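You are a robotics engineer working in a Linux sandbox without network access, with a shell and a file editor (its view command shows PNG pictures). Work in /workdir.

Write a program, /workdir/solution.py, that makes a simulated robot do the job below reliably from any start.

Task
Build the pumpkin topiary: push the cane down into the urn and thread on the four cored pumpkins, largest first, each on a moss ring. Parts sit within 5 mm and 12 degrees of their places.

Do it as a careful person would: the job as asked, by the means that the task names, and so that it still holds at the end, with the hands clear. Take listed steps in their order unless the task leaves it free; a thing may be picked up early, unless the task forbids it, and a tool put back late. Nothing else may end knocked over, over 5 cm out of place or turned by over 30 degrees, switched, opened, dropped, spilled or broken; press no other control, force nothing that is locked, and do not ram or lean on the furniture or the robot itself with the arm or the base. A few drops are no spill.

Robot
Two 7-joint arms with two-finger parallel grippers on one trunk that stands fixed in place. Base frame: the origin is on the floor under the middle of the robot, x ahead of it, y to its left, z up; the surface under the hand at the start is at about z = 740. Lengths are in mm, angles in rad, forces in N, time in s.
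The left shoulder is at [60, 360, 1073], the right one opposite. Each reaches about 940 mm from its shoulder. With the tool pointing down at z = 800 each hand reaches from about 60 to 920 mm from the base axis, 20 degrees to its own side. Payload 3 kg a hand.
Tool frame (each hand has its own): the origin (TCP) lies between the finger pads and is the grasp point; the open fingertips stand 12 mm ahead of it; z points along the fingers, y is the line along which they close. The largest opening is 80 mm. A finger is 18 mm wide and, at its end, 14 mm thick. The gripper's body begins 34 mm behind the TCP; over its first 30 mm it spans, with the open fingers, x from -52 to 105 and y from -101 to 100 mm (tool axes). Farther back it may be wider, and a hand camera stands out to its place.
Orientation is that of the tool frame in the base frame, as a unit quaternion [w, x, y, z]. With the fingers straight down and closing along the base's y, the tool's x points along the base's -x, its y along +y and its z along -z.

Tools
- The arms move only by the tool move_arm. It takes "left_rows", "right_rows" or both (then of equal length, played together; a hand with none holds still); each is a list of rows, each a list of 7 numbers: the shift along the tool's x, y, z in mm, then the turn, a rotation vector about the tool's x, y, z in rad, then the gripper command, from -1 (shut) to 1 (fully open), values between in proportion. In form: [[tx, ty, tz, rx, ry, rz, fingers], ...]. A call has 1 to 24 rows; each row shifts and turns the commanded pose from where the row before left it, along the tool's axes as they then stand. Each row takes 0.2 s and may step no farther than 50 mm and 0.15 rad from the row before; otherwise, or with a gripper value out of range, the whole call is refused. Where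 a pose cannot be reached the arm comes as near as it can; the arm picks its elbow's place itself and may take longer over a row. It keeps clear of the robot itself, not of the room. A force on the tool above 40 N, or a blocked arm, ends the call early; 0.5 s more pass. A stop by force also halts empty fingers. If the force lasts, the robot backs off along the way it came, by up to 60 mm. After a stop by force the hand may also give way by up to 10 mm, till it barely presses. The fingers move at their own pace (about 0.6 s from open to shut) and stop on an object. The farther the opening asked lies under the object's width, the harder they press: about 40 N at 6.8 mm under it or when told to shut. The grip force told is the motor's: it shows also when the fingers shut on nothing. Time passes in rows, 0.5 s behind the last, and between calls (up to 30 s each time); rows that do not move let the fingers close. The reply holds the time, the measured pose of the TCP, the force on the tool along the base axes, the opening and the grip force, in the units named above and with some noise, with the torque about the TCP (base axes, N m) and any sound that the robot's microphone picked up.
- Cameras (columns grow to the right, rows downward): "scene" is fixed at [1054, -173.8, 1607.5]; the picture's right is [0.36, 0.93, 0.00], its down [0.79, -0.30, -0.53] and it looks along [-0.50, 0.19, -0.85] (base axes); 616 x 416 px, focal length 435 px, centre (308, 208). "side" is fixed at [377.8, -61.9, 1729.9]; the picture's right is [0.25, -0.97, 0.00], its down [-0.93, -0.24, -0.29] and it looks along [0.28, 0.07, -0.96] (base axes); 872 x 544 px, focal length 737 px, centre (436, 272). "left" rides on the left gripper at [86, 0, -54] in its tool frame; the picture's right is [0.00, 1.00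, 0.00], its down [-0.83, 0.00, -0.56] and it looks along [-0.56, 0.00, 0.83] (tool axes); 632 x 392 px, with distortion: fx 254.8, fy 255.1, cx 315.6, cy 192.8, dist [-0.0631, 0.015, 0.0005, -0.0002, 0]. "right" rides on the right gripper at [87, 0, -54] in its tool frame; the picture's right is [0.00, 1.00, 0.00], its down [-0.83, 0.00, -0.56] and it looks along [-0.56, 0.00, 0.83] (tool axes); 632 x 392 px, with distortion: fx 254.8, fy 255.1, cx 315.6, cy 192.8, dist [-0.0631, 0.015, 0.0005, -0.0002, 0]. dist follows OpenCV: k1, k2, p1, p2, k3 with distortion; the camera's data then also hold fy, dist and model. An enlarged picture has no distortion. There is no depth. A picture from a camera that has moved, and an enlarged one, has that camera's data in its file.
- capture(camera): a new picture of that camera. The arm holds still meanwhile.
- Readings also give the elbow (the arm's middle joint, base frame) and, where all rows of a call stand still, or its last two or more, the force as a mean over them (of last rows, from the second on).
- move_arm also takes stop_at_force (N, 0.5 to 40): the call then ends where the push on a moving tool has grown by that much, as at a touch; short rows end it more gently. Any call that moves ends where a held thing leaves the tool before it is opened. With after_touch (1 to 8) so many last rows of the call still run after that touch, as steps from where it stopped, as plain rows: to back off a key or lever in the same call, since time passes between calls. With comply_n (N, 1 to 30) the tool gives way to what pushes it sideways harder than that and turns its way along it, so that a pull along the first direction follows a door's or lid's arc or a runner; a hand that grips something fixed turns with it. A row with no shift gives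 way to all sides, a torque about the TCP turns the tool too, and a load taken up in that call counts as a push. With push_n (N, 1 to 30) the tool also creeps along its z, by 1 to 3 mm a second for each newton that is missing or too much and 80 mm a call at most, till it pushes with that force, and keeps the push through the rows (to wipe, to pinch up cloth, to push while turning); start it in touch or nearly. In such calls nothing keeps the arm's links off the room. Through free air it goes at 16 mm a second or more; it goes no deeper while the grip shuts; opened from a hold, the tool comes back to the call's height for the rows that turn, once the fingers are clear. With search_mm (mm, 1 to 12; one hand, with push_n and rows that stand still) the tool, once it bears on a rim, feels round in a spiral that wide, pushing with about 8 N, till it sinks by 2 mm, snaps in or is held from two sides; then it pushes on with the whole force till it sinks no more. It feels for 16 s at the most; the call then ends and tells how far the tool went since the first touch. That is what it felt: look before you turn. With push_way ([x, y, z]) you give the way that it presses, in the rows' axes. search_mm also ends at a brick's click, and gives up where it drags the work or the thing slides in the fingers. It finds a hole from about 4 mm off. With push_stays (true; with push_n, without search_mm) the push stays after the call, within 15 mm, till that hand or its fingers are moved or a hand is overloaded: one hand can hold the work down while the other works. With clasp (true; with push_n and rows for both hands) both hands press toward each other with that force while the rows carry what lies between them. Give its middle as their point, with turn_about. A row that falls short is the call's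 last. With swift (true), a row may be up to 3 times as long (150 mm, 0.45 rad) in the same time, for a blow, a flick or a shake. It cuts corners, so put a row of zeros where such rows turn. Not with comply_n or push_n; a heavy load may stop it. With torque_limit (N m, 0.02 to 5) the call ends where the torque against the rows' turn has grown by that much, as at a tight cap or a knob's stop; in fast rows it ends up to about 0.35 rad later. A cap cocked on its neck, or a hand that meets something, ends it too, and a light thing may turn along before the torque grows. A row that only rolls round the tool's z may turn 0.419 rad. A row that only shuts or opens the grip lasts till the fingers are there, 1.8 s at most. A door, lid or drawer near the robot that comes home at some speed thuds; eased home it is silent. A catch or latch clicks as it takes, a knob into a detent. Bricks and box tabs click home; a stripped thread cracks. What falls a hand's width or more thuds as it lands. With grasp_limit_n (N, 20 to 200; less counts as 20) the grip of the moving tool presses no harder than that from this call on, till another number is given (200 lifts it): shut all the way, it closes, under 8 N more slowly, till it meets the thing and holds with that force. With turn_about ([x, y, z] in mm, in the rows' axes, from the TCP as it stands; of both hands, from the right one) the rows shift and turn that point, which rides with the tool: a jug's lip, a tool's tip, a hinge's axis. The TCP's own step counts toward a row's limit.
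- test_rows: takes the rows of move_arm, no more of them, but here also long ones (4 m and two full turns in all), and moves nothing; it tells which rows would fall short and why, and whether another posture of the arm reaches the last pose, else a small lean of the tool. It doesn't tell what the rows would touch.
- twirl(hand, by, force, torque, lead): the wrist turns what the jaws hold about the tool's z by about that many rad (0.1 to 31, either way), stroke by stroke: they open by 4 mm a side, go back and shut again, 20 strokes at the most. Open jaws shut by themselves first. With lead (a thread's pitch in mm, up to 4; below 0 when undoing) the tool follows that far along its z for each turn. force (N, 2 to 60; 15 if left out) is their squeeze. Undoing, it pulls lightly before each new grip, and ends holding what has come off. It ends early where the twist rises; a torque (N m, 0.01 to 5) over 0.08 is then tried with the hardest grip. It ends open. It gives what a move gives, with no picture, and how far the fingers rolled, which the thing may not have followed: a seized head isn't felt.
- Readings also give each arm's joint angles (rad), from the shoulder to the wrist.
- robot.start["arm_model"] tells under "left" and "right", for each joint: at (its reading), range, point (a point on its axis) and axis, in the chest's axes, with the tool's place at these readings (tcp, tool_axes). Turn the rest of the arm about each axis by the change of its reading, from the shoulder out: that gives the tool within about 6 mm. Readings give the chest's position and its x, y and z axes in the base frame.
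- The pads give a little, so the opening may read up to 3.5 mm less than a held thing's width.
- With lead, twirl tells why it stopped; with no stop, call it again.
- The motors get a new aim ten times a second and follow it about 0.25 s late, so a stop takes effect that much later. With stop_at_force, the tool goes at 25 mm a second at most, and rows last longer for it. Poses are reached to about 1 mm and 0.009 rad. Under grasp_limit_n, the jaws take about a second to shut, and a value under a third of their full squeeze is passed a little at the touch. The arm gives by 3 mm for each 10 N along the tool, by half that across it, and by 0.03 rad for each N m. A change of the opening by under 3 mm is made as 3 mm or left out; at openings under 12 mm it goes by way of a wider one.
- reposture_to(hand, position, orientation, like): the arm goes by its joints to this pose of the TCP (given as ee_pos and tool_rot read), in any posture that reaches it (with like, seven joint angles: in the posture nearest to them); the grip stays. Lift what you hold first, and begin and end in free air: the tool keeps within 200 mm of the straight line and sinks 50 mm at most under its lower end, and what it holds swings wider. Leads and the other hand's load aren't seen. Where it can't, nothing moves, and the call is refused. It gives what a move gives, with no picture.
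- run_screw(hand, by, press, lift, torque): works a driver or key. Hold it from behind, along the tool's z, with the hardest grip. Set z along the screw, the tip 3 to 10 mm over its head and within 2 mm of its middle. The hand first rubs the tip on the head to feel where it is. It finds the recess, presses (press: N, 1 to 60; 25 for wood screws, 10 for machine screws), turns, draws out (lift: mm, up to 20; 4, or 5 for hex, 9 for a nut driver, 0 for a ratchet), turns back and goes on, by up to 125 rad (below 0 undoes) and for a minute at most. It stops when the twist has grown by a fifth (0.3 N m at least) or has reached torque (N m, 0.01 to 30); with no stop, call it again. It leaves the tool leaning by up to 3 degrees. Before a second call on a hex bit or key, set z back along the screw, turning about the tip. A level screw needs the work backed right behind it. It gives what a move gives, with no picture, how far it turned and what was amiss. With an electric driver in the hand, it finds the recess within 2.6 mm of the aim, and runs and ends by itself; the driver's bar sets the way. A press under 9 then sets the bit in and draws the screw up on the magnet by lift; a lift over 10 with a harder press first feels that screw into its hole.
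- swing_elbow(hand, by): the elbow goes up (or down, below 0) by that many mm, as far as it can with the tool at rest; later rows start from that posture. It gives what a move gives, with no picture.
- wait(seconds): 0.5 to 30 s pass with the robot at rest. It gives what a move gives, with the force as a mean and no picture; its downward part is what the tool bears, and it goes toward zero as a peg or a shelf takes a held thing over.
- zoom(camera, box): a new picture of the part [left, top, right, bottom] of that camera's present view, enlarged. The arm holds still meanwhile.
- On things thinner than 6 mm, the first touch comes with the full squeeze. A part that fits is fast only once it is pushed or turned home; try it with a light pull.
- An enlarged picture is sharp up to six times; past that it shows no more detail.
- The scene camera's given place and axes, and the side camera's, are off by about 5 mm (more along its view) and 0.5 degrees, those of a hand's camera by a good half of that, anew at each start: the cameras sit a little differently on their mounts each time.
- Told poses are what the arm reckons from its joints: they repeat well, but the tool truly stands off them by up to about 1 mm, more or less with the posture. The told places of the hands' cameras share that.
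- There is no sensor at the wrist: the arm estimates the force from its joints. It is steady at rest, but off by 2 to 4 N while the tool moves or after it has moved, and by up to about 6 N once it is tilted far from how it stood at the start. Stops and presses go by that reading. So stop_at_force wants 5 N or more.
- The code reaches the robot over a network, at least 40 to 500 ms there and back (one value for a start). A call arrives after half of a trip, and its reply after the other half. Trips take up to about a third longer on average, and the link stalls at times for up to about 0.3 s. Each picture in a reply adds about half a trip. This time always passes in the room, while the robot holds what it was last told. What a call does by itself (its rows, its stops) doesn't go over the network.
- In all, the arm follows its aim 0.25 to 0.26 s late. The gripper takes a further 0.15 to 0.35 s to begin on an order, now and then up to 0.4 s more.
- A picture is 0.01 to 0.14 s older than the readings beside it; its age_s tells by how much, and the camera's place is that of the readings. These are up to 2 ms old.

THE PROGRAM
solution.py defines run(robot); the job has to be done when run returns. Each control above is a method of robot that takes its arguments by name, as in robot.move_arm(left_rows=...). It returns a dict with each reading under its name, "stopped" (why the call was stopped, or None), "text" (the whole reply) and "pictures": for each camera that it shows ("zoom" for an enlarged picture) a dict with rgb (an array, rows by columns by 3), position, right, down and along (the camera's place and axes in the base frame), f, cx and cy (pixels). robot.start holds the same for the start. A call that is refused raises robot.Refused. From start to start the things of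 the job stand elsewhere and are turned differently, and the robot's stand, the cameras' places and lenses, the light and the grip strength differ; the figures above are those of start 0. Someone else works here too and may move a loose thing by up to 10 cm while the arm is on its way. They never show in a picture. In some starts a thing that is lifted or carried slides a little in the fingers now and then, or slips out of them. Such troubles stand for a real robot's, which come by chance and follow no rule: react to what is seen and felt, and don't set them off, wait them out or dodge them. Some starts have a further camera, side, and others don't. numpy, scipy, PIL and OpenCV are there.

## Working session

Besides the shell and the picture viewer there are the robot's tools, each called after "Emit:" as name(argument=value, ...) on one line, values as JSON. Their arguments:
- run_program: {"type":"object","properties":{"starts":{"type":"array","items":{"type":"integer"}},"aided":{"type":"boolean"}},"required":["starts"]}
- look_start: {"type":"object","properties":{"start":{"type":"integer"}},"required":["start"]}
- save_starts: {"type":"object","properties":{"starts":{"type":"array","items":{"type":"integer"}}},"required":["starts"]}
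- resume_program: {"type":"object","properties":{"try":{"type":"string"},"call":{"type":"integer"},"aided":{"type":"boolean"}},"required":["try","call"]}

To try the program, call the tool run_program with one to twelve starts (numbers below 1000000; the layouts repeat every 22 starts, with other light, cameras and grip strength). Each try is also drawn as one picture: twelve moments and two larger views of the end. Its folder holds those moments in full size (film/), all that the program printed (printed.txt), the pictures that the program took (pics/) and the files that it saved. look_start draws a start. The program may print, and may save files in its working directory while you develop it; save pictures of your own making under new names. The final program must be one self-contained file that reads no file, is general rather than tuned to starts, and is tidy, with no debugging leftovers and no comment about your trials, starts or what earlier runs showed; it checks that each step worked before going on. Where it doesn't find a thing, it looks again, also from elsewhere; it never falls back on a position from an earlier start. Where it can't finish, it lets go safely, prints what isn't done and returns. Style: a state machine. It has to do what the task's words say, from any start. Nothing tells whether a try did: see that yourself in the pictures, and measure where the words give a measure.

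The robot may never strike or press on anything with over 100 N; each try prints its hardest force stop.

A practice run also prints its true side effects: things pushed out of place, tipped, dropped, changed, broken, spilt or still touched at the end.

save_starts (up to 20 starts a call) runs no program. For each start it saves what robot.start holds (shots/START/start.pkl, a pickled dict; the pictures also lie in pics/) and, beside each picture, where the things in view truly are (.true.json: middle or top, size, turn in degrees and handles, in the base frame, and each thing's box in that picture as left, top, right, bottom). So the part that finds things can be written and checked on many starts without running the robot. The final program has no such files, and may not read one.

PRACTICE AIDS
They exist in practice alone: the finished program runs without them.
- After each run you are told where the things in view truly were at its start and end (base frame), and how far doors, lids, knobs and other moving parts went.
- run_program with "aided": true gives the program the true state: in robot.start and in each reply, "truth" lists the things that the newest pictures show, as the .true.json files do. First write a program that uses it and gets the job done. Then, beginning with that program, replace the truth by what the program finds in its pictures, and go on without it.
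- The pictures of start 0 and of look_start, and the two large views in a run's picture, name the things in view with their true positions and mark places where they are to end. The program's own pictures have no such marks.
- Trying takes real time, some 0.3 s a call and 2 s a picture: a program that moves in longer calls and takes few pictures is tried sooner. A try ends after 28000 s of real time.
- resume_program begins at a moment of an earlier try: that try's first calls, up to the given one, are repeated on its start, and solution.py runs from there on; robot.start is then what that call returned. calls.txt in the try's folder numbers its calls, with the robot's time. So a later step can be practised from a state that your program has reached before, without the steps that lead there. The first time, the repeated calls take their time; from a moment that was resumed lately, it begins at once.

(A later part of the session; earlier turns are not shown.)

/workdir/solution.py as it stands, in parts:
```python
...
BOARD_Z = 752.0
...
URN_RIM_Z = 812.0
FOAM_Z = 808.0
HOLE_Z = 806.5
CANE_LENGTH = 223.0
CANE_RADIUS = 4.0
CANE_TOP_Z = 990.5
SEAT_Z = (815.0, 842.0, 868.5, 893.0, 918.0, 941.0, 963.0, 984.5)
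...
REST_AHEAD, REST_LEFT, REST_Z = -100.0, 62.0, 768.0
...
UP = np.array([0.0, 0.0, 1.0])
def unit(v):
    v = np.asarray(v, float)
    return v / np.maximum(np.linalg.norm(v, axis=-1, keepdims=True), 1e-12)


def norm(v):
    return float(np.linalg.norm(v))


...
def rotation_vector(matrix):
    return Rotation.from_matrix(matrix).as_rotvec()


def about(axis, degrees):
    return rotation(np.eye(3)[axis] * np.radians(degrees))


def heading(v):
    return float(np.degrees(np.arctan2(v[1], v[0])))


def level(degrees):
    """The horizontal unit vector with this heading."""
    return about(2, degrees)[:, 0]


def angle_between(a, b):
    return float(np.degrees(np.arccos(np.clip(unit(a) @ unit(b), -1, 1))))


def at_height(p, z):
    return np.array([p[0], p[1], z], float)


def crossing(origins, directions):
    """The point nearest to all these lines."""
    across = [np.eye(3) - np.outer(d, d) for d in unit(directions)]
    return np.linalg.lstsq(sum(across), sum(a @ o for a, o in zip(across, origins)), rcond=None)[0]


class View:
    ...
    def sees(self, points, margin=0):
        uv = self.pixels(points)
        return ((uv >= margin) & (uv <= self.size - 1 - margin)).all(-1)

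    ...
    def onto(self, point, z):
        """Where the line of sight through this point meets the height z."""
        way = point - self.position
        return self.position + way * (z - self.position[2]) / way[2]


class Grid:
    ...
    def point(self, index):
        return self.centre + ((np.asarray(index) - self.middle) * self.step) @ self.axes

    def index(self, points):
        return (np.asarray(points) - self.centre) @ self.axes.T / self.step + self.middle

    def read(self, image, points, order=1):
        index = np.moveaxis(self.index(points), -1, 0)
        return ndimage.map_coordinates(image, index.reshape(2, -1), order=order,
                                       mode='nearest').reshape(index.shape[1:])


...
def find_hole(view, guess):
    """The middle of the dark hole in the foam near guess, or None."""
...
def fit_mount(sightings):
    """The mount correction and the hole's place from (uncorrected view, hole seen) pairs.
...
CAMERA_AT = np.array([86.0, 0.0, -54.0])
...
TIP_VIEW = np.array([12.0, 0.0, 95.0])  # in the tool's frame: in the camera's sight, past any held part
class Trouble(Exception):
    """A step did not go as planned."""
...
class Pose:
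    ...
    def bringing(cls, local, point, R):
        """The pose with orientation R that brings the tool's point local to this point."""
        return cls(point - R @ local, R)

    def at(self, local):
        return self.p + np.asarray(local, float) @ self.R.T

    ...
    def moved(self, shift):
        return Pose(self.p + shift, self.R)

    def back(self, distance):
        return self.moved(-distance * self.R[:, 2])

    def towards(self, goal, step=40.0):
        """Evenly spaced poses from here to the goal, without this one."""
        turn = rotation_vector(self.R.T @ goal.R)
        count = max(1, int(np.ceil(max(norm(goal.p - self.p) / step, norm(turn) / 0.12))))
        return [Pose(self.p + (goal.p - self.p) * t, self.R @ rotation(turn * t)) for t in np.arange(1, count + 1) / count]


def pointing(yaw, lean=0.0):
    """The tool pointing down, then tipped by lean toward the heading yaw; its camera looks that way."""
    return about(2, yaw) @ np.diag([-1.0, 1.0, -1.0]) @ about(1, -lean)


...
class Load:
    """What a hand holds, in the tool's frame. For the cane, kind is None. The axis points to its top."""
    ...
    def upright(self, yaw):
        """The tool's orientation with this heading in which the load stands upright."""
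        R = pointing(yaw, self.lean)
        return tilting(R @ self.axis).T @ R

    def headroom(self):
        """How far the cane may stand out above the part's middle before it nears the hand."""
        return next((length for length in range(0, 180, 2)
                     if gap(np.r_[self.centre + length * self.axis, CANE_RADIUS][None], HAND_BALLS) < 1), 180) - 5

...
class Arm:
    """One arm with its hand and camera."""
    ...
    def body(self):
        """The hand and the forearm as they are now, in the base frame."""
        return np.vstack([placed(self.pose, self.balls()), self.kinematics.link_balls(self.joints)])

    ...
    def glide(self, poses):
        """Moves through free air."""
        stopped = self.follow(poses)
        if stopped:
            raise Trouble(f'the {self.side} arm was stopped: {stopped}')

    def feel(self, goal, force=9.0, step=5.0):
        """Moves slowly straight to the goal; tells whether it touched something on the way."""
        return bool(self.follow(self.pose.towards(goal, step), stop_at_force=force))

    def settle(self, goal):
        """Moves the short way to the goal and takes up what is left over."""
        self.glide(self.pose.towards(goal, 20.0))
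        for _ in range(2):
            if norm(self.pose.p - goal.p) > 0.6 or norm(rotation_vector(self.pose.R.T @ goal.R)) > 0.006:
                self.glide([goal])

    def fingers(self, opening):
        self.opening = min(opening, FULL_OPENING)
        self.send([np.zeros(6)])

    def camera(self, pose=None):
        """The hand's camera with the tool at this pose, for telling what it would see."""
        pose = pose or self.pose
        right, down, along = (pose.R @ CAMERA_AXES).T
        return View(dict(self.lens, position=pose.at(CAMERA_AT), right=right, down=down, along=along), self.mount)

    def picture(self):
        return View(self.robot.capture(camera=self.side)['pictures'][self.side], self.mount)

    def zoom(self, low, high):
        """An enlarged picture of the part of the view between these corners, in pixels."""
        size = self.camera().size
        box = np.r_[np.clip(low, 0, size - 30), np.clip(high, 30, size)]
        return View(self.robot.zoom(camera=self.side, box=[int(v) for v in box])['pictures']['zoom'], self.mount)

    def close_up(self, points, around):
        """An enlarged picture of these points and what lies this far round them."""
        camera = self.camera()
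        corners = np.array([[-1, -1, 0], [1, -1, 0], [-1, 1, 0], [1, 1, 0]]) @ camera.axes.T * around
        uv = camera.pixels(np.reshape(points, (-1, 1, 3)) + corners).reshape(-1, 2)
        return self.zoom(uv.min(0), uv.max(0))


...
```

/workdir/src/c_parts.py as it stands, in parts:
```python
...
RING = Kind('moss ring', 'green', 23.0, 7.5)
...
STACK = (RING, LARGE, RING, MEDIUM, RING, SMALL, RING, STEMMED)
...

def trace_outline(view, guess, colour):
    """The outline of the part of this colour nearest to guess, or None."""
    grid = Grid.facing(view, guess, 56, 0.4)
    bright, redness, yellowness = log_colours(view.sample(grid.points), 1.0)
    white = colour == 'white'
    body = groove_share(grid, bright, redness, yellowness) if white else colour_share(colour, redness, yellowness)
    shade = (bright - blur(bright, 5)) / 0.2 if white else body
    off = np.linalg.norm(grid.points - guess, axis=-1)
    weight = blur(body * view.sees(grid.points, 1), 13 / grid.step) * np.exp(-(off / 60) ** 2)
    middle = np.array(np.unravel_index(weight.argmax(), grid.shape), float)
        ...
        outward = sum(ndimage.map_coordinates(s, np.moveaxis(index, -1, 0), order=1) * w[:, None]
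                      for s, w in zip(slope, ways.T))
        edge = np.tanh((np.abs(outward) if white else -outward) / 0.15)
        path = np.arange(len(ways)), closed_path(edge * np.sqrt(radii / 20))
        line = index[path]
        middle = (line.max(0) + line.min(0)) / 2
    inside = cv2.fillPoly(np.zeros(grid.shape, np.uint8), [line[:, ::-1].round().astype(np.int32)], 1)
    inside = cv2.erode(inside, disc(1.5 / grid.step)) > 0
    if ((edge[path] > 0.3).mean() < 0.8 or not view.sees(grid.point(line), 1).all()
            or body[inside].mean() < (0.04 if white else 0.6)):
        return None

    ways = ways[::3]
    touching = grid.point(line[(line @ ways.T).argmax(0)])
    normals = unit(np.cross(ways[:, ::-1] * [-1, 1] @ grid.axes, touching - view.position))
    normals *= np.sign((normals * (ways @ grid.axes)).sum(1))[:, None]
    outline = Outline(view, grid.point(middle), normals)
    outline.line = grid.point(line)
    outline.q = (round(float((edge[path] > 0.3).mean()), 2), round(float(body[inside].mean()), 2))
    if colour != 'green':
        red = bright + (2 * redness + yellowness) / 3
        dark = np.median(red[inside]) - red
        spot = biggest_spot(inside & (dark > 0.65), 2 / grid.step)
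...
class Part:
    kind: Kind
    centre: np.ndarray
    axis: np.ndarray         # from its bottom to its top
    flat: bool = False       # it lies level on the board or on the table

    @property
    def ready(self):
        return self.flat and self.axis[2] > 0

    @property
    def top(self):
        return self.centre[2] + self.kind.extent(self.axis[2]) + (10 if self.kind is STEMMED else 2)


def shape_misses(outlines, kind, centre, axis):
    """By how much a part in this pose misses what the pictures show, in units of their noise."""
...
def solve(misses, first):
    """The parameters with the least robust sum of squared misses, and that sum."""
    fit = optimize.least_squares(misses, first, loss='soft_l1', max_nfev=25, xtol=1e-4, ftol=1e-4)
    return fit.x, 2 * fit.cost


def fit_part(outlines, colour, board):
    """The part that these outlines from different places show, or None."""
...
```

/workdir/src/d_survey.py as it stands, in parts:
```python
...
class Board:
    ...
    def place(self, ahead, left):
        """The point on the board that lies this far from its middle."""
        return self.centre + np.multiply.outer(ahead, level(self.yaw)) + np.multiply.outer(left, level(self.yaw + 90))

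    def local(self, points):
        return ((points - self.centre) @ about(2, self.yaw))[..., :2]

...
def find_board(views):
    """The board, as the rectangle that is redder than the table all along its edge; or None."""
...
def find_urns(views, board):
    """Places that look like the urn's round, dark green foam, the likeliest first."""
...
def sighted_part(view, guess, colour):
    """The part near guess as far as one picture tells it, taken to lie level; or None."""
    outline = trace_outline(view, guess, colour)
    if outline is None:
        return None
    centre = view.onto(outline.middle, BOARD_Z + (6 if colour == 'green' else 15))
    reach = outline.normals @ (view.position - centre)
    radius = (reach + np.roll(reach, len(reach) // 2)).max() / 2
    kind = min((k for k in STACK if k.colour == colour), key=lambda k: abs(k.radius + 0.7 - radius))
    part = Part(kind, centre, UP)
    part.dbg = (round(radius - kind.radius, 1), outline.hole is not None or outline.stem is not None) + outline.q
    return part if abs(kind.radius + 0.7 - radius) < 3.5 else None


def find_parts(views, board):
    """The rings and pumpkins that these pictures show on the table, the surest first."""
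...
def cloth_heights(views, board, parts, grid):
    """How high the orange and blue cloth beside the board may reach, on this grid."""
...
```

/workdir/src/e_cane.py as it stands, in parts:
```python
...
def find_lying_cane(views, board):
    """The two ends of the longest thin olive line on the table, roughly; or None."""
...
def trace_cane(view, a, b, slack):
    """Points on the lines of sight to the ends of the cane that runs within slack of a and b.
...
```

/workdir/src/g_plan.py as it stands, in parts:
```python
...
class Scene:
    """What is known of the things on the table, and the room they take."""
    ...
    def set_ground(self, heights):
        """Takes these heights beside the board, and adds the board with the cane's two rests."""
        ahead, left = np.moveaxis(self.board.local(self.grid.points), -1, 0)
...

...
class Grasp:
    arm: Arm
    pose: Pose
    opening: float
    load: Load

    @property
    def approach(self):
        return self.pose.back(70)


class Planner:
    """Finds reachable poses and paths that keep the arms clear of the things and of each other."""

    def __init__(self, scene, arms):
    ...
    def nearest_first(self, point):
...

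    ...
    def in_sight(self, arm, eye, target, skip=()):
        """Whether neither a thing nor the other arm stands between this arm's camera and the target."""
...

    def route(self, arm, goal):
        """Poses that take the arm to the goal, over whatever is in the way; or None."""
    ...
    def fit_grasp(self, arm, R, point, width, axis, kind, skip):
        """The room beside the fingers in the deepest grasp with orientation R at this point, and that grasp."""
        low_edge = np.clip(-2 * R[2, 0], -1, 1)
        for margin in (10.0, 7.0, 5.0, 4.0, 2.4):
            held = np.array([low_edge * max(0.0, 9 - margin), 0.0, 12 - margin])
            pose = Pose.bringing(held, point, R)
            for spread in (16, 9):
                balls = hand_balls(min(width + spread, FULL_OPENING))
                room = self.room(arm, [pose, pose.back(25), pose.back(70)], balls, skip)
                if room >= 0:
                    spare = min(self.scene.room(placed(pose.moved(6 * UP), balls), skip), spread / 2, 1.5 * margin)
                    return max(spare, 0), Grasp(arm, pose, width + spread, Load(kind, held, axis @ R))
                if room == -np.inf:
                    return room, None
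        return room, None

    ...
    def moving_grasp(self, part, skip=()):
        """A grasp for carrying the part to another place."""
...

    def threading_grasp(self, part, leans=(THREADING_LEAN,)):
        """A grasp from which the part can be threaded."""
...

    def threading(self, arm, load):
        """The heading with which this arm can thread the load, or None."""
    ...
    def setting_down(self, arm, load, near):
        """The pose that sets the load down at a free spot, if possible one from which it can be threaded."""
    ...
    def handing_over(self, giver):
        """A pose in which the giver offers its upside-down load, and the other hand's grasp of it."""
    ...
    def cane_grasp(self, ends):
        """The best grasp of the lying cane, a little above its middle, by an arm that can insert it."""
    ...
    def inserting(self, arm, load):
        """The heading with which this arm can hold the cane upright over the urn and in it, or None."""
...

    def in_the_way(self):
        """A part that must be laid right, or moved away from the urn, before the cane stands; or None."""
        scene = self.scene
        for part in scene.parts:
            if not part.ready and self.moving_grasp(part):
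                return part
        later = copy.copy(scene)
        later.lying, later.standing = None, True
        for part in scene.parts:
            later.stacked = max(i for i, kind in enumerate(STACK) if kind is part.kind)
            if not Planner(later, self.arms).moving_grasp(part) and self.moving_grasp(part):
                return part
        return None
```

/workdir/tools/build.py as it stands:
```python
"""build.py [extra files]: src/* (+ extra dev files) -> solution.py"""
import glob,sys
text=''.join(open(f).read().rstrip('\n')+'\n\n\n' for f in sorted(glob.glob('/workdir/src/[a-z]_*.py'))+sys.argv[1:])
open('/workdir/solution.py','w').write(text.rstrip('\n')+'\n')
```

```bash
cd /workdir; python3 - <<'E'
p='src/g_plan.py'; s=open(p).read()
s=s.replace("""        for margin in (10.0, 7.0, 5.0, 4.0, 2.4):
""","""        for margin in (10.0, 7.0, 5.0, 4.0, 2.4)[2 * (kind is RING):]:
""")
s=s.replace("spread / 2, 1.5 * margin)","spread / 2, 2 * margin - 4)")
a=s.index("    def in_the_way(")
s=s[:a]+'''    def in_the_way(self):
        """A part that must be turned over, or moved away from the urn, before the cane stands; or None."""
        later = copy.copy(self.scene)
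        later.lying, later.standing = None, True
        for part in self.scene.parts:
            later.stacked = max(index for index, kind in enumerate(STACK) if kind is part.kind)
            if (part.axis[2] < 0 or not Planner(later, self.arms).moving_grasp(part)) and self.moving_grasp(part):
                return part
        return None
'''
s=s.replace('''    @property
    def approach(self):
        return self.pose.back(70)
''','''    @property
    def approach(self):
        return self.pose.back(70)

    @property
    def width(self):
        return 2 * (CANE_RADIUS if self.load.kind is None else self.load.kind.radius)
''')
open(p,'w').write(s)

p='src/c_parts.py'; s=open(p).read()
s=s.replace('''def trace_outline(view, guess, colour):
    """The outline of the part of this colour nearest to guess, or None."""''','''def trace_outline(view, guess, colour, least=0.8):
    """The outline of the part of this colour nearest to guess, if at least this share of it shows."""''')
s=s.replace('''    if ((edge[path] > 0.3).mean() < 0.8 or not view.sees(grid.point(line), 1).all()
            or body[inside].mean() < (0.04 if white else 0.6)):
        return None

    ways = ways[::3]
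    touching = grid.point(line[(line @ ways.T).argmax(0)])
''','''    seen = view.sees(grid.point(line), 3)
    if ((edge[path] > 0.3) & seen).mean() < least or body[inside].mean() < (0.04 if white else 0.6):
        return None

    farthest = (line @ ways[::3].T).argmax(0)
    ways, touching = ways[::3][seen[farthest]], grid.point(line[farthest[seen[farthest]]])
''')
s=s.replace('''    flat: bool = False       # it lies level on the board or on the table
''','''    flat: bool = False       # it lies level on the board or on the table
    measured: bool = True    # its pose comes from close-ups, not only from a wide picture
''')
s=s.rstrip()+'''


def shift_of(part, outline):
    """How far, square to its axis, the part lies from where it was thought to be."""
    def misses(shift):
        return np.r_[shape_misses([outline], part.kind, part.centre + shift, part.axis), shift @ part.axis / 0.1]
    return solve(misses, np.zeros(3))[0]
'''
open(p,'w').write(s)

p='src/d_survey.py'; s=open(p).read()
s=s.replace("    part = Part(kind, centre, UP)\n","    part = Part(kind, centre, UP, measured=False)\n")
s=s.replace("""    radius = (reach + np.roll(reach, len(reach) // 2)).max() / 2
""","""    radius = (reach + reach[(outline.normals @ outline.normals.T).argmin(0)]).max() / 2
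""")
open(p,'w').write(s)

p='src/e_cane.py'; s=open(p).read()
s=s.rstrip()+'''


def fit_cane(traces):
    """The cane's two ends from (view, traced ends) pairs taken from different sides."""
    eyes = np.array([view.position for view, _ in traces])
    planes = unit([np.cross(*(ends - view.position)) for view, ends in traces])
    along = np.linalg.svd(planes)[2][-1]
    rough = [crossing(eyes, np.array([ends[end] for _, ends in traces]) - eyes) for end in (0, 1)]
    return np.array([np.linalg.lstsq(np.vstack([planes, along]), np.r_[(planes * eyes).sum(1), along @ end], rcond=None)[0]
                     for end in rough])


def find_tip(view, hole, stacked):
    """The middle of the standing cane's top, or None."""
    base = at_height(hole, SEAT_Z[stacked - 1] + STACK[stacked - 1].half if stacked else FOAM_Z)
    ends = trace_cane(view, base, at_height(hole, CANE_TOP_Z), slack=12)
    return None if ends is None else view.onto(ends[1], CANE_TOP_Z)
'''
open(p,'w').write(s)
E
cat > src/h_look.py <<'E'
# ---------------------------------------------------------------------------------------------
# Going and looking
# ---------------------------------------------------------------------------------------------

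# Places for a camera: (heading from the arm's bearing, elevation, distance, yaw of the hand, its lean).
MOUNT_VIEWS = ((0, 52, 330, 0, 0), (0, 52, 330, 40, 0), (35, 50, 300, 25, 0), (50, 56, 190, 0, 0),
               (0, 65, 190, 0, 20), (0, 42, 200, 0, -15), (-50, 56, 190, 0, 0), (-35, 50, 300, -25, 0),
               (0, 52, 330, -40, 0), (0, 35, 300, 0, -20))
PART_VIEWS = tuple((way, elevation, distance, -way / 2, lean) for elevation, lean in ((62, 0), (76, 15), (50, 0))
                   for way in (-42, 42, 0, -80, 80, -120, 120) for distance in (270, 340, 420))
CANE_VIEWS = tuple((0, elevation, distance, 0, lean) for elevation, lean in ((52, 0), (88, -15), (40, 10), (75, 0), (105, -35))
                   for distance in (290, 370))
SIDE_VIEWS = tuple((way, elevation, distance, 0, 50 - elevation) for elevation in (35, 48)
                   for way in (-35, 25, -5, -65, 55, -95, 85) for distance in (260, 340))


class Crew:
    """Moves the arms along planned routes and takes pictures from planned places."""

    def __init__(self, planner):
        self.planner = planner

    def go(self, arm, goal):
        path = self.planner.route(arm, goal)
        if path is None:
            raise Trouble(f'the {arm.side} arm finds no free way')
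        self.travel(arm, path)

    @staticmethod
    def travel(arm, path):
        arm.glide(path)
        if norm(arm.pose.p - path[-1].p) > 6 or norm(rotation_vector(arm.pose.R.T @ path[-1].R)) > 0.06:
            raise Trouble(f'the {arm.side} arm did not get there')

    def park(self, arm):
        home = Pose(np.array([380.0, 340.0 * arm.outward, 1130.0]), pointing(0))
        if norm(arm.pose.p - home.p) > 20:
            self.go(arm, home)

    def make_way(self, arm):
        """Parks the other arm, unless it holds something."""
        other = self.planner.other(arm)
        if other.load is None:
            self.park(other)

    def close_ups(self, arm, points, around, places, skip=(), apart=28):
        """Close-ups of the points from one place after another, each this many degrees from those before."""
        points = np.reshape(points, (-1, 3))
        target, eyes = points.mean(0), []
        self.make_way(arm)
        for way, elevation, distance, yaw, lean in places:
            bearing, rise = arm.bearing(target) + way, np.radians(elevation)
            eye = target + distance * (np.sin(rise) * UP - np.cos(rise) * level(bearing))
            pose = Pose.bringing(CAMERA_AT, eye, pointing(bearing + yaw, lean))
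            if (all(angle_between(eye - target, other - target) >= apart for other in eyes)
                    and arm.camera(pose).sees(points, 20).all() and self.planner.in_sight(arm, eye, target, skip)):
                path = self.planner.route(arm, pose)
                if path:
                    self.travel(arm, path)
                    eyes.append(eye)
                    yield arm.close_up(points, around)

    def measure_part(self, part, skip=()):
        """The part as close-ups from two or three sides show it, or None."""
        colour, outlines = part.kind.colour, []
        for arm in self.planner.nearest_first(part.centre):
            for view in itertools.islice(self.close_ups(arm, part.centre, 52, PART_VIEWS, [part, *skip]), 3):
                outlines += filter(None, [trace_outline(view, part.centre, colour)])
                marked = colour == 'green' or any(o.hole is not None or o.stem is not None for o in outlines)
                if len(outlines) >= 2 and marked:
                    found = fit_part(outlines[-3:], colour, self.planner.scene.board)
                    if found and (found.flat or len(outlines) >= 3):
                        return found
            if not outlines:
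                break
        return None

    def measure_cane(self, arm, ends, places, slack, skip=()):
        """The ends of the cane near these, from two sides, and the pictures; or None."""
        traces = []
        for view in itertools.islice(self.close_ups(arm, ends, 30, places, skip, apart=34), 4):
            traced = trace_cane(view, *ends, slack)
            if traced is not None:
                traces.append((view, traced))
            if len(traces) == 2:
                return fit_cane(traces), [view for view, _ in traces]
        return None, []
E
cat > src/i_job.py <<'E'
# ---------------------------------------------------------------------------------------------
# The job
# ---------------------------------------------------------------------------------------------

class Job:
    """The state machine. Each state is a method that does one step, checks it and returns the next state."""

    MOST_TROUBLES = 8  # in a row, with nothing added to the topiary in between
    OVERLOOKS = ((590, 140, 1080, 0), (660, 30, 1100, -25), (600, 290, 1060, 20), (700, 200, 1120, -60))

    def __init__(self, robot):
        readings = dict(robot.start)
        self.robot = robot
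        self.arms = [Arm(robot, side, readings) for side in ('left', 'right')]
        self.scene = Scene()
        self.planner = Planner(self.scene, self.arms)
        self.crew = Crew(self.planner)
        self.calibrated = False
        self.troubles = 0
        self.searches = 0
        self.part = None      # the part at hand; None for the cane
        self.grasp = None     # how it is taken
        self.purpose = None   # the state that follows once it is lifted

    def run(self):
        state = self.survey
        while state is not None:
            try:
                state = state()
            except (Trouble, self.robot.Refused) as trouble:
                self.troubles += 1
                print(f'{state.__name__}: {trouble}')
                state = self.recover if self.troubles <= self.MOST_TROUBLES else self.give_up

    # Finding things

    def overlook(self, arm):
        """Takes the arm above its half of the board, to another place at each search."""
        x, aside, z, turn = self.OVERLOOKS[self.searches % len(self.OVERLOOKS)]
        middle = 50.0 if self.scene.board is None else self.scene.board.centre[1]
        self.crew.make_way(arm)
        for y in np.linspace(middle + aside * arm.outward, 300 * arm.outward, 5):
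            path = self.planner.route(arm, Pose(np.array([x, y, z], float), pointing(turn * arm.outward)))
            if path:
                return self.crew.travel(arm, path)
        raise Trouble(f'the {arm.side} arm cannot get above the board')

    def survey(self):
        """Finds the board and the urn, and calibrates both hand cameras on the urn's hole."""
        views, holes = [], []
        for arm in self.arms:
            self.overlook(arm)
            views.append(arm.picture())
        self.searches += 1
        board = find_board(views)
        if board is None:
            raise Trouble('the board is not in sight')
        self.scene.board = board
        guesses = find_urns(views, board)[:3]
        for arm in reversed(self.arms):
            hole = next((h for h in (self.calibrate(arm, guess) for guess in holes or guesses) if h is not None), None)
            if hole is None:
                raise Trouble("the urn's hole is not in sight")
            holes.append(hole)
        self.scene.hole = at_height(np.mean(holes, axis=0), HOLE_Z)
        self.calibrated, self.searches = True, 0
        return self.take_stock

    def calibrate(self, arm, guess):
        arm.mount, sightings = np.zeros(6), []
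        for count, view in enumerate(self.crew.close_ups(arm, at_height(guess, URN_RIM_Z + 25), 60, MOUNT_VIEWS, apart=0)):
            seen = find_hole(view, guess)
            if seen is not None:
                sightings.append((view, seen))
            elif count and not sightings:
                break
        if len(sightings) < 5:
            return None
        mount, hole, worst = fit_mount(sightings)
        if worst > 1.5:
            return None
        arm.mount = mount
        return hole

    def take_stock(self):
        """Looks over the table for the parts, the cane and what else stands about."""
        scene, wide, near = self.scene, [], []
        for arm in self.arms:
            self.overlook(arm)
            wide.append(arm.picture())
            corners = np.array([[0.05, 0.0], [0.45, 0.0], [0.05, 0.3], [0.45, 0.3]])
            near += [arm.zoom(corner * wide[-1].size, (corner + 0.5) * wide[-1].size) for corner in corners]
        self.searches += 1
        if scene.stacked == 0 and self.searches == 1:
            scene.board = find_board(wide) or scene.board
        sighted = find_parts(near, scene.board)
        for part in scene.parts:
            again = [new for new in sighted if new.kind.colour == part.kind.colour and norm(new.centre - part.centre) < 14]
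            part.measured &= bool(again)
            sighted = [new for new in sighted if new not in again]
        scene.parts += sighted
        if self.searches == 1:
            scene.set_ground(cloth_heights(wide, scene.board, scene.parts, scene.grid))
        if not scene.standing:
            scene.lying = find_lying_cane(wide, scene.board)
        return self.choose

    def choose(self):
        """Decides what comes next."""
        scene, planner = self.scene, self.planner
        if scene.stacked == len(STACK):
            return self.inspect
        self.part = next((part for part in scene.parts if not part.measured), None)
        if self.part:
            return self.examine
        kinds = [part.kind for part in scene.parts]
        missing = [kind for kind in STACK[scene.stacked:] if kinds.count(kind) < STACK[scene.stacked:].count(kind)]
        if missing and self.searches < len(self.OVERLOOKS):
            return self.take_stock
        if not scene.standing:
            self.part = planner.in_the_way()
            return self.plan_move if self.part else self.plan_cane
        candidates = [part for part in scene.parts if part.kind is STACK[scene.stacked]]
        if not candidates:
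            raise Trouble(f'the {STACK[scene.stacked].name} is not in sight')
        for self.part in sorted(candidates, key=lambda part: norm(part.centre - scene.hole)):
            self.grasp = planner.threading_grasp(self.part) if self.part.ready else None
            if self.grasp:
                self.purpose = self.aim_part
                return self.approach_part
        self.part = next((part for part in candidates if planner.moving_grasp(part)), candidates[0])
        return self.plan_move

    def examine(self):
        """Measures a sighted part from near by, or strikes it from the list."""
        scene, found = self.scene, self.crew.measure_part(self.part)
        scene.parts.remove(self.part)
        if found and not (scene.standing and norm((found.centre - scene.hole)[:2]) < 15):
            scene.parts = [part for part in scene.parts if norm(part.centre - found.centre) > 22] + [found]
        return self.choose

    # Picking up and putting down

    def plan_move(self):
        """Plans to lay the part, or else a neighbour that hems it in, level at a free spot."""
        for self.part in sorted(self.scene.parts, key=lambda part: norm(part.centre - self.part.centre))[:3]:
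            self.grasp = self.planner.moving_grasp(self.part)
            if self.grasp:
                self.purpose = self.turn_over if self.grasp.load.inverted else self.set_down
                return self.approach_part
        raise Trouble('there is no room to grasp the next part')

    def approach(self):
        arm = self.grasp.arm
        self.crew.make_way(arm)
        arm.fingers(self.grasp.opening)
        self.crew.go(arm, self.grasp.approach)

    def approach_part(self):
        """Brings the open hand before the part and checks that the part is still there."""
        part, grasp = self.part, self.grasp
        self.approach()
        outline = trace_outline(grasp.arm.close_up(part.centre, 50), part.centre, part.kind.colour, least=0.6)
        shift = None if outline is None else shift_of(part, outline)
        if shift is None or norm(shift) > 4:
            part.measured = False
            raise Trouble(f'the {part.kind.name} is no longer where it was')
        part.centre, grasp.pose = part.centre + shift, grasp.pose.moved(shift)
        return self.pick

    def grip(self):
        """Moves in from the approach and shuts the fingers; returns the load."""
        grasp, arm = self.grasp, self.grasp.arm
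        arm.settle(grasp.pose.back(36))
        touched = arm.feel(grasp.pose)
        if not touched:
            arm.settle(grasp.pose)
            arm.fingers(0)
        if touched or not -4.5 < arm.width - grasp.width < 3.5:
            arm.fingers(grasp.opening)
            arm.glide([grasp.approach])
            raise Trouble('the hand met something on its way in' if touched else 'the fingers did not get a proper hold')
        centre = arm.pose.local(grasp.pose.at(grasp.load.centre))
        return Load(grasp.load.kind, centre * [1, 0, 1], grasp.load.axis @ grasp.pose.R.T @ arm.pose.R)

    def pick(self):
        arm = self.grasp.arm
        if self.part:
            self.part.measured = False
        arm.load = self.grip()
        if self.part:
            self.scene.parts.remove(self.part)
        else:
            self.scene.lying = None
        arm.glide([arm.pose.moved(10 * UP), arm.pose.moved(20 * UP), self.grasp.approach.moved(10 * UP)])
        return self.purpose

    def release(self, arm):
        """Opens the fingers just enough and returns the load's middle."""
        centre, arm.load = arm.pose.at(arm.load.centre), None
        arm.fingers(arm.width + 15)
        return centre

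    def set_down(self):
        arm = self.grasp.arm
        kind, near = arm.load.kind, arm.pose.p
        goal = self.planner.setting_down(arm, arm.load, near)
        if goal is None:
            raise Trouble(f'there is no free spot for the {kind.name}')
        self.crew.make_way(arm)
        self.crew.go(arm, goal.moved(60 * UP))
        arm.settle(goal.moved(18 * UP))
        arm.feel(goal, step=3.0)
        self.scene.parts.append(Part(kind, at_height(self.release(arm), BOARD_Z + kind.half), UP, measured=False))
        arm.glide([goal.moved(30 * UP), goal.moved(70 * UP)])
        return self.choose

    def turn_over(self):
        """Hands an upside-down pumpkin to the other hand, which takes it from its top."""
        giver = self.grasp.arm
        plan = self.planner.handing_over(giver)
        if plan is None:
            raise Trouble('there is no room to hand the pumpkin over')
        offer, taking = plan
        self.crew.go(giver, offer)
        giver.settle(offer)
        taking.arm.fingers(taking.opening)
        self.crew.go(taking.arm, taking.approach)
        part = Part(giver.load.kind, giver.pose.at(giver.load.centre), giver.pose.R @ giver.load.axis)
        outline = trace_outline(taking.arm.close_up(part.centre, 50), part.centre, part.kind.colour, least=0.6)
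        if outline is None:
            raise Trouble('the offered pumpkin is not in sight')
        taking.pose = taking.pose.moved(shift_of(part, outline))
        self.grasp = taking
        taking.arm.load = self.grip()
        self.release(giver)
        giver.glide([giver.pose.back(35), giver.pose.back(70)])
        self.crew.park(giver)
        return self.set_down

    # The cane

    def plan_cane(self):
        scene = self.scene
        if scene.lying is None:
            raise Trouble('the cane is not in sight')
        arm = self.planner.nearest_first(scene.lying.mean(0))[0]
        across = (heading(scene.lying[1] - scene.lying[0]) - arm.bearing(scene.lying.mean(0))) % 180 - 90
        places = [(across, *place[1:]) for place in CANE_VIEWS]
        ends, _ = self.crew.measure_cane(arm, scene.lying, places, 12, ['cane'])
        if ends is None or abs(norm(ends[1] - ends[0]) - CANE_LENGTH) > 12:
            raise Trouble('the cane is no longer where it was')
        if np.abs(ends[:, 2] - REST_Z).max() < 3:
            ends[:, 2] = REST_Z
        scene.lying, self.part = ends, None
        self.grasp, self.purpose = self.planner.cane_grasp(ends), self.aim_cane
        if self.grasp is None:
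            self.part = min(scene.parts, key=lambda part: norm(part.centre - ends.mean(0)))
            return self.plan_move
        return self.approach_cane

    def approach_cane(self):
        """Brings the open hand above the cane and checks that the cane is still there."""
        ends = self.scene.lying
        self.approach()
        view = self.grasp.arm.picture()
        traced = trace_cane(view, *ends, slack=8)
        if traced is None:
            raise Trouble('the cane is no longer where it was')
        sight = unit(np.cross(*(traced - view.position)))
        if np.abs((ends - view.position) @ sight).max() > 4:
            raise Trouble('the cane is no longer where it was')
        return self.pick

    def aim_cane(self):
        """Holds the cane over the hole and lines it up by the other hand's camera."""
        scene, arm = self.scene, self.grasp.arm
        yaw = self.planner.inserting(arm, arm.load)
        if yaw is None:
            raise Trouble('the cane cannot be held over the urn')
        self.crew.go(arm, Pose.bringing(arm.load.foot, at_height(scene.hole, URN_RIM_Z + 22), arm.load.upright(yaw)))
        foot = arm.pose.at(arm.load.foot)
        ends, views = self.crew.measure_cane(self.planner.other(arm), np.array([foot, foot + 75 * UP]), SIDE_VIEWS, 14)
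        holes = [find_hole(view, scene.hole) for view in views]
        if ends is None or any(hole is None for hole in holes):
            raise Trouble("the cane's foot and the urn's hole are not both in sight")
        foot, grip = arm.pose.local(ends[0]), np.zeros(3)
        axis = unit(arm.pose.local(ends[1]) - foot)
        arm.load = Load(None, foot + axis * CANE_LENGTH / 2, axis)
        self.hole = np.mean(holes, axis=0)
        self.crew.make_way(arm)
        arm.settle(Pose.bringing(foot, at_height(self.hole, FOAM_Z + 6), arm.load.upright(yaw)))
        return self.insert_cane

    def insert_cane(self):
        scene, arm = self.scene, self.grasp.arm
        above = arm.pose
        if arm.feel(above.moved(-20 * UP), step=2.5):
            arm.glide([above.moved(15 * UP)])
            print('insert_cane: the cane missed the hole')
            self.troubles += 1
            return self.aim_cane if self.troubles <= self.MOST_TROUBLES else self.recover
        arm.feel(above.moved((CANE_TOP_Z - CANE_LENGTH - 4 - FOAM_Z - 6) * UP), force=14.0, step=3.0)
        self.release(arm)
        arm.glide([arm.pose.back(30), arm.pose.back(65)])
        scene.standing = True
        return self.check_cane

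    def check_cane(self):
        scene, arm = self.scene, self.grasp.arm
        ends, _ = self.crew.measure_cane(arm, np.array([scene.hole, at_height(scene.hole, CANE_TOP_Z)]), SIDE_VIEWS, 14, ['stack'])
        if ends is None:
            scene.standing = False
            raise Trouble('the cane does not stand in the urn')
        self.troubles = 0
        return self.choose

    # Threading

    def aim_part(self):
        """Finds the cane's tip and holds the part just above it."""
        scene, arm = self.scene, self.grasp.arm
        top, yaw = at_height(scene.hole, CANE_TOP_Z), self.planner.threading(arm, arm.load)
        if yaw is None:
            raise Trouble('the part cannot be held over the cane')
        self.crew.go(arm, Pose.bringing(TIP_VIEW, top, arm.load.upright(yaw)))
        tip = self.see_tip(arm)
        if tip is None:
            raise Trouble("the cane's tip is not in sight")
        arm.glide([Pose.bringing(arm.load.foot, tip + 22 * UP, arm.load.upright(yaw))])
        arm.load = self.see_load(arm)
        arm.settle(Pose.bringing(arm.load.foot, tip + 7 * UP, arm.load.upright(yaw)))
        return self.thread

    def see_tip(self, arm):
        scene = self.scene
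        return find_tip(arm.close_up(at_height(scene.hole, CANE_TOP_Z), 40), scene.hole, scene.stacked)

    def see_load(self, arm):
        arm.close_up(arm.pose.at(arm.load.centre), 40)
        return arm.load

    def thread(self):
        """Threads the part, guides it down as far as the hand can follow, and lets go."""
        scene, arm = self.scene, self.grasp.arm
        load, above = arm.load, arm.pose
        if arm.feel(above.moved(-22 * UP), step=2.5):
            arm.glide([above.moved(20 * UP)])
            raise Trouble(f'the {load.kind.name} missed the cane')
        lowest = max(SEAT_Z[scene.stacked] - 1, CANE_TOP_Z - load.headroom())
        on_axis = Pose.bringing(load.centre, at_height(scene.hole, lowest), above.R)
        arm.feel(on_axis)
        self.release(arm)
        clear = arm.pose.moved((CANE_TOP_Z + 60 - arm.pose.p[2]) * UP)
        arm.glide(arm.pose.towards(clear, 20.0))
        scene.stacked += 1
        return self.check_stack

    def check_stack(self):
        scene, arm = self.scene, self.grasp.arm
        seat = scene.seat(scene.stacked - 1)
        for view in itertools.islice(self.crew.close_ups(arm, seat, 55, SIDE_VIEWS, ['stack']), 1):
            self.see_seated(view)
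        self.troubles = 0
        return self.choose

    def see_seated(self, view):
        pass

    def inspect(self):
        return self.finish

    # Ending

    def recover(self):
        """Puts down what is held, and looks over the table again."""
        for arm in self.arms:
            if arm.load is not None:
                self.grasp.arm = arm
                return self.set_down if arm.load.kind else self.put_cane_back
        return self.take_stock if self.calibrated else self.survey

    def put_cane_back(self):
        arm, grasp = self.grasp.arm, self.grasp
        self.crew.make_way(arm)
        self.crew.go(arm, grasp.approach)
        arm.feel(grasp.pose, step=3.0)
        self.release(arm)
        arm.glide([grasp.approach])
        return self.take_stock

    def give_up(self):
        print('Not done')
        return None

    def finish(self):
        for arm in self.arms:
            self.crew.park(arm)
        print('The topiary is built.')
        return None


def run(robot):
    Job(robot).run()
E
cat > tools/devhook.py <<'E'
# ---- development hooks: log states, record pictures ----
import pickle as _pk, sys as _sys, time as _time, traceback as _tb
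np.set_printoptions(precision=1, suppress=True, linewidth=200)
_LOG = open('log.txt', 'w', buffering=1)
_REC = []
_CTX = dict(state=None, job=None)
def log(*a): print(*a, file=_LOG)
def _truth(reply, *names):
    return [(t['name'][:6], t['centre'], t.get('tilt')) for t in reply.get('truth', []) if t['name'].startswith(names)]
class _Spy:
    def __init__(self, robot): self.r = robot; self.start = robot.start; self.Refused = robot.Refused; self.n = 0; self.last = robot.start
    def __getattr__(self, name):
        def call(**kw):
            reply = getattr(self.r, name)(**kw); self.n += 1; self.last = reply; job = _CTX['job']
            if name in ('zoom', 'capture'):
                arm = job.arms[kw['camera'] == 'right']; pic = reply['pictures'].get('zoom') or reply['pictures'][kw['camera']]
                pic = dict(pic); pic['rgb'] = cv2.imencode('.png', pic['rgb'])[1].tobytes()
                _REC.append(dict(n=self.n, state=_CTX['state'], caller=[f.name for f in _tb.extract_stack()[-7:-1]], pic=pic, side=arm.side, mount=arm.mount.copy(), pose=(arm.pose.p, arm.pose.R),
                    loads=[None if a.load is None else (a.load.kind and a.load.kind.name, a.load.centre, a.load.axis, a.pose.p, a.pose.R) for a in job.arms],
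                    hole=job.scene.hole, stacked=job.scene.stacked, truth=reply.get('truth'), lying=job.scene.lying,
                    board=job.scene.board and (job.scene.board.centre, job.scene.board.yaw),
                    part=job.part and (job.part.kind.name, job.part.centre.copy(), job.part.axis)))
            else:
                extra = [l for l in reply['text'].split('\n') if not l.startswith(('left', 'right', 'chest', 'time', 'stops so', 'truth'))]
                if extra or reply['stopped']:
                    s = 'left' if 'left_rows' in kw else 'right'
                    log('   call', self.n, s, reply['stopped'], [e[:120] for e in extra], reply[s + '_ee_pos'], reply[s + '_contact_force'])
            return reply
        return call
def _wrap(name):
    f = getattr(Job, name)
    @functools.wraps(f)
    def g(self):
        _CTX['state'] = name; t = _time.process_time(); n = self.robot.n
        try:
            nxt = f(self)
        except Trouble as e:
            log(f'{n} {name} TROUBLE {e}'); raise
        info = ''
        if name == 'survey': info = (self.scene.hole, self.scene.board, [a.mount * [1, 1, 1, 1e3, 1e3, 1e3] for a in self.arms])
        if name == 'take_stock': info = ([(p.kind.name[:2], p.centre, p.measured) for p in self.scene.parts], self.scene.lying)
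        if name == 'examine' and self.scene.parts: p = self.scene.parts[-1]; info = (self.part.kind.name[:2], self.part.centre, '->', p.kind.name[:2], p.centre, round(angle_between(p.axis, UP)), p.flat)
        if name in ('approach_part', 'approach_cane'): g_ = self.grasp; info = (self.part and (self.part.kind.name[:2], self.part.centre), g_.arm.side, 'lean', round(g_.load.lean), 'held', g_.load.centre, 'yaw', round(heading(-g_.pose.R[:, 0])))
        if name in ('pick', 'aim_cane', 'aim_part'): a = self.grasp.arm; info = (a.width, a.load.centre, a.load.axis * 57.3, 'foot', a.pose.at(a.load.foot))
        if name == 'plan_cane': info = self.scene.lying
        if name in ('check_stack', 'check_cane'): info = _truth(self.robot.last, 'iron', 'garden', STACK[self.scene.stacked - 1].name[:4])
        log(f'{n} {name} t={self.arms[0].readings["time_s"]:.0f} cpu={_time.process_time() - t:.1f}', str(info).replace('array', '').replace('np.float64', '').replace('\n', ''))
        return nxt
    setattr(Job, name, g)
import inspect as _inspect
for _n, _f in list(vars(Job).items()):
    if callable(_f) and _n not in ('run', '__init__', 'approach', 'grip') and len(_inspect.signature(_f).parameters) == 1 and not isinstance(_f, staticmethod): _wrap(_n)
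def run(robot):
    job = _CTX['job'] = Job(_Spy(robot))
    try:
        job.run()
    finally:
        _pk.dump(dict(rec=_REC, truth=robot.start.get('truth')), open('rec.pkl', 'wb'))
E
cat > tools/aid.py <<'E'
def _see_tip(self, arm):
    tip = _old_tip(self, arm); c = _truth(self.robot.last, 'garden')
    true = at_height(self.scene.hole + (np.array(c[0][1]) - self.scene.hole) * 1.5, CANE_TOP_Z) if c else None
    log('   tip', tip, 'true', true)
    return tip if tip is not None and norm(tip - true) < 4 else true
_old_tip = Job.see_tip; Job.see_tip = _see_tip
E
python3 tools/build.py tools/devhook.py tools/aid.py; python3 -c "import ast;ast.parse(open('solution.py').read())"
```

```text
(no output)
```

Emit:
run_program(starts=[12,19], aided=true)

```text
start 12: the program ran to its end; ended at 713 s after 399 calls; force stops 0; side effects: none; picture: runs/015_start12/film.png
truly, at the start (base frame, mm): iron urn middle [754.0, -19.0, 782.0], turned -91.0 degrees; moss ring middle [682.0, 82.0, 759.0], turned -99.0 degrees; large cored pumpkin middle [723.0, -227.0, 771.0], turned 74.0 degrees; moss ring middle [831.0, 192.0, 759.0], turned 101.0 degrees; medium cored pumpkin middle [823.0, 93.0, 769.0], turned -151.0 degrees; moss ring middle [595.0, 174.0, 759.0], turned -51.0 degrees; small cored pumpkin middle [755.0, 236.0, 767.0], turned -155.0 degrees; moss ring middle [611.0, -232.0, 759.0], turned -141.0 degrees; stemmed cored pumpkin middle [823.0, -115.0, 771.0], turned -169.0 degrees; garden cane middle [614.0, -18.0, 768.0], turned 179.0 degrees; topiary board middle [714.0, -19.0, 754.0], turned -91.0 degrees; folded blue t-shirt middle [763.0, -413.0, 771.0], turned -89.0 degrees; folded blue t-shirt middle [761.0, -410.0,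 750.0], turned -91.0 degrees
truly, at the end (base frame, mm): iron urn middle [754.0, -19.0, 782.0], turned -91.0 degrees; moss ring middle [755.0, -19.0, 815.0], turned -142.0 degrees; large cored pumpkin middle [755.0, -19.0, 842.0], turned -148.0 degrees; moss ring middle [754.0, -20.0, 919.0], turned -9.0 degrees; medium cored pumpkin middle [754.0, -19.0, 894.0], turned 149.0 degrees; moss ring middle [754.0, -19.0, 869.0], turned 65.0 degrees; small cored pumpkin middle [755.0, -19.0, 942.0], turned 77.0 degrees; moss ring middle [754.0, -19.0, 965.0], turned -143.0 degrees; stemmed cored pumpkin middle [754.0, -19.0, 991.0], turned -124.0 degrees; garden cane middle [754.0, -19.0, 879.0], turned 59.0 degrees
aim_part: the left hand lost what it held
pick: the right arm was stopped: stopped in row 4 (right hand): the held thing left the tool; the commanded pose is now the measured one
set_down: the right hand lost what it held
The topiary is built.

start 19: the program ran to its end; ended at 581 s after 330 calls; force stops 0; side effects: none; picture: runs/015_start19/film.png
truly, at the start (base frame, mm): iron urn middle [735.0, -50.0, 782.0], turned -92.0 degrees; moss ring middle [798.0, 199.0, 759.0], turned -14.0 degrees; large cored pumpkin middle [747.0, -250.0, 771.0], turned -92.0 degrees; moss ring middle [571.0, 127.0, 759.0], turned 122.0 degrees; medium cored pumpkin middle [661.0, -168.0, 769.0], turned 164.0 degrees; moss ring middle [579.0, -198.0, 759.0], turned 90.0 degrees; small cored pumpkin middle [726.0, 184.0, 767.0], turned 133.0 degrees; moss ring middle [615.0, -275.0, 759.0], turned -109.0 degrees; stemmed cored pumpkin middle [644.0, -80.0, 771.0], turned -24.0 degrees; garden cane middle [596.0, -44.0, 768.0], turned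 174.0 degrees; topiary board middle [695.0, -48.0, 754.0], turned -92.0 degrees; folded blue t-shirt middle [763.0, -463.0, 771.0], turned -89.0 degrees; folded blue t-shirt middle [761.0, -460.0, 750.0], turned -91.0 degrees
truly, at the end (base frame, mm): iron urn middle [735.0, -50.0, 782.0], turned -92.0 degrees; moss ring middle [736.0, -50.0, 965.0], turned -143.0 degrees; large cored pumpkin middle [736.0, -49.0, 842.0], turned -27.0 degrees; moss ring middle [735.0, -49.0, 869.0], turned 125.0 degrees; medium cored pumpkin middle [736.0, -51.0, 894.0], turned -169.0 degrees; moss ring middle [736.0, -49.0, 815.0], turned -102.0 degrees; small cored pumpkin middle [736.0, -51.0, 942.0], turned -8.0 degrees; moss ring middle [736.0, -50.0, 919.0], turned -104.0 degrees; stemmed cored pumpkin middle [737.0, -50.0, 991.0], turned 116.0 degrees; garden cane middle [736.0, -50.0, 879.0], turned 58.0 degrees
The topiary is built.
```

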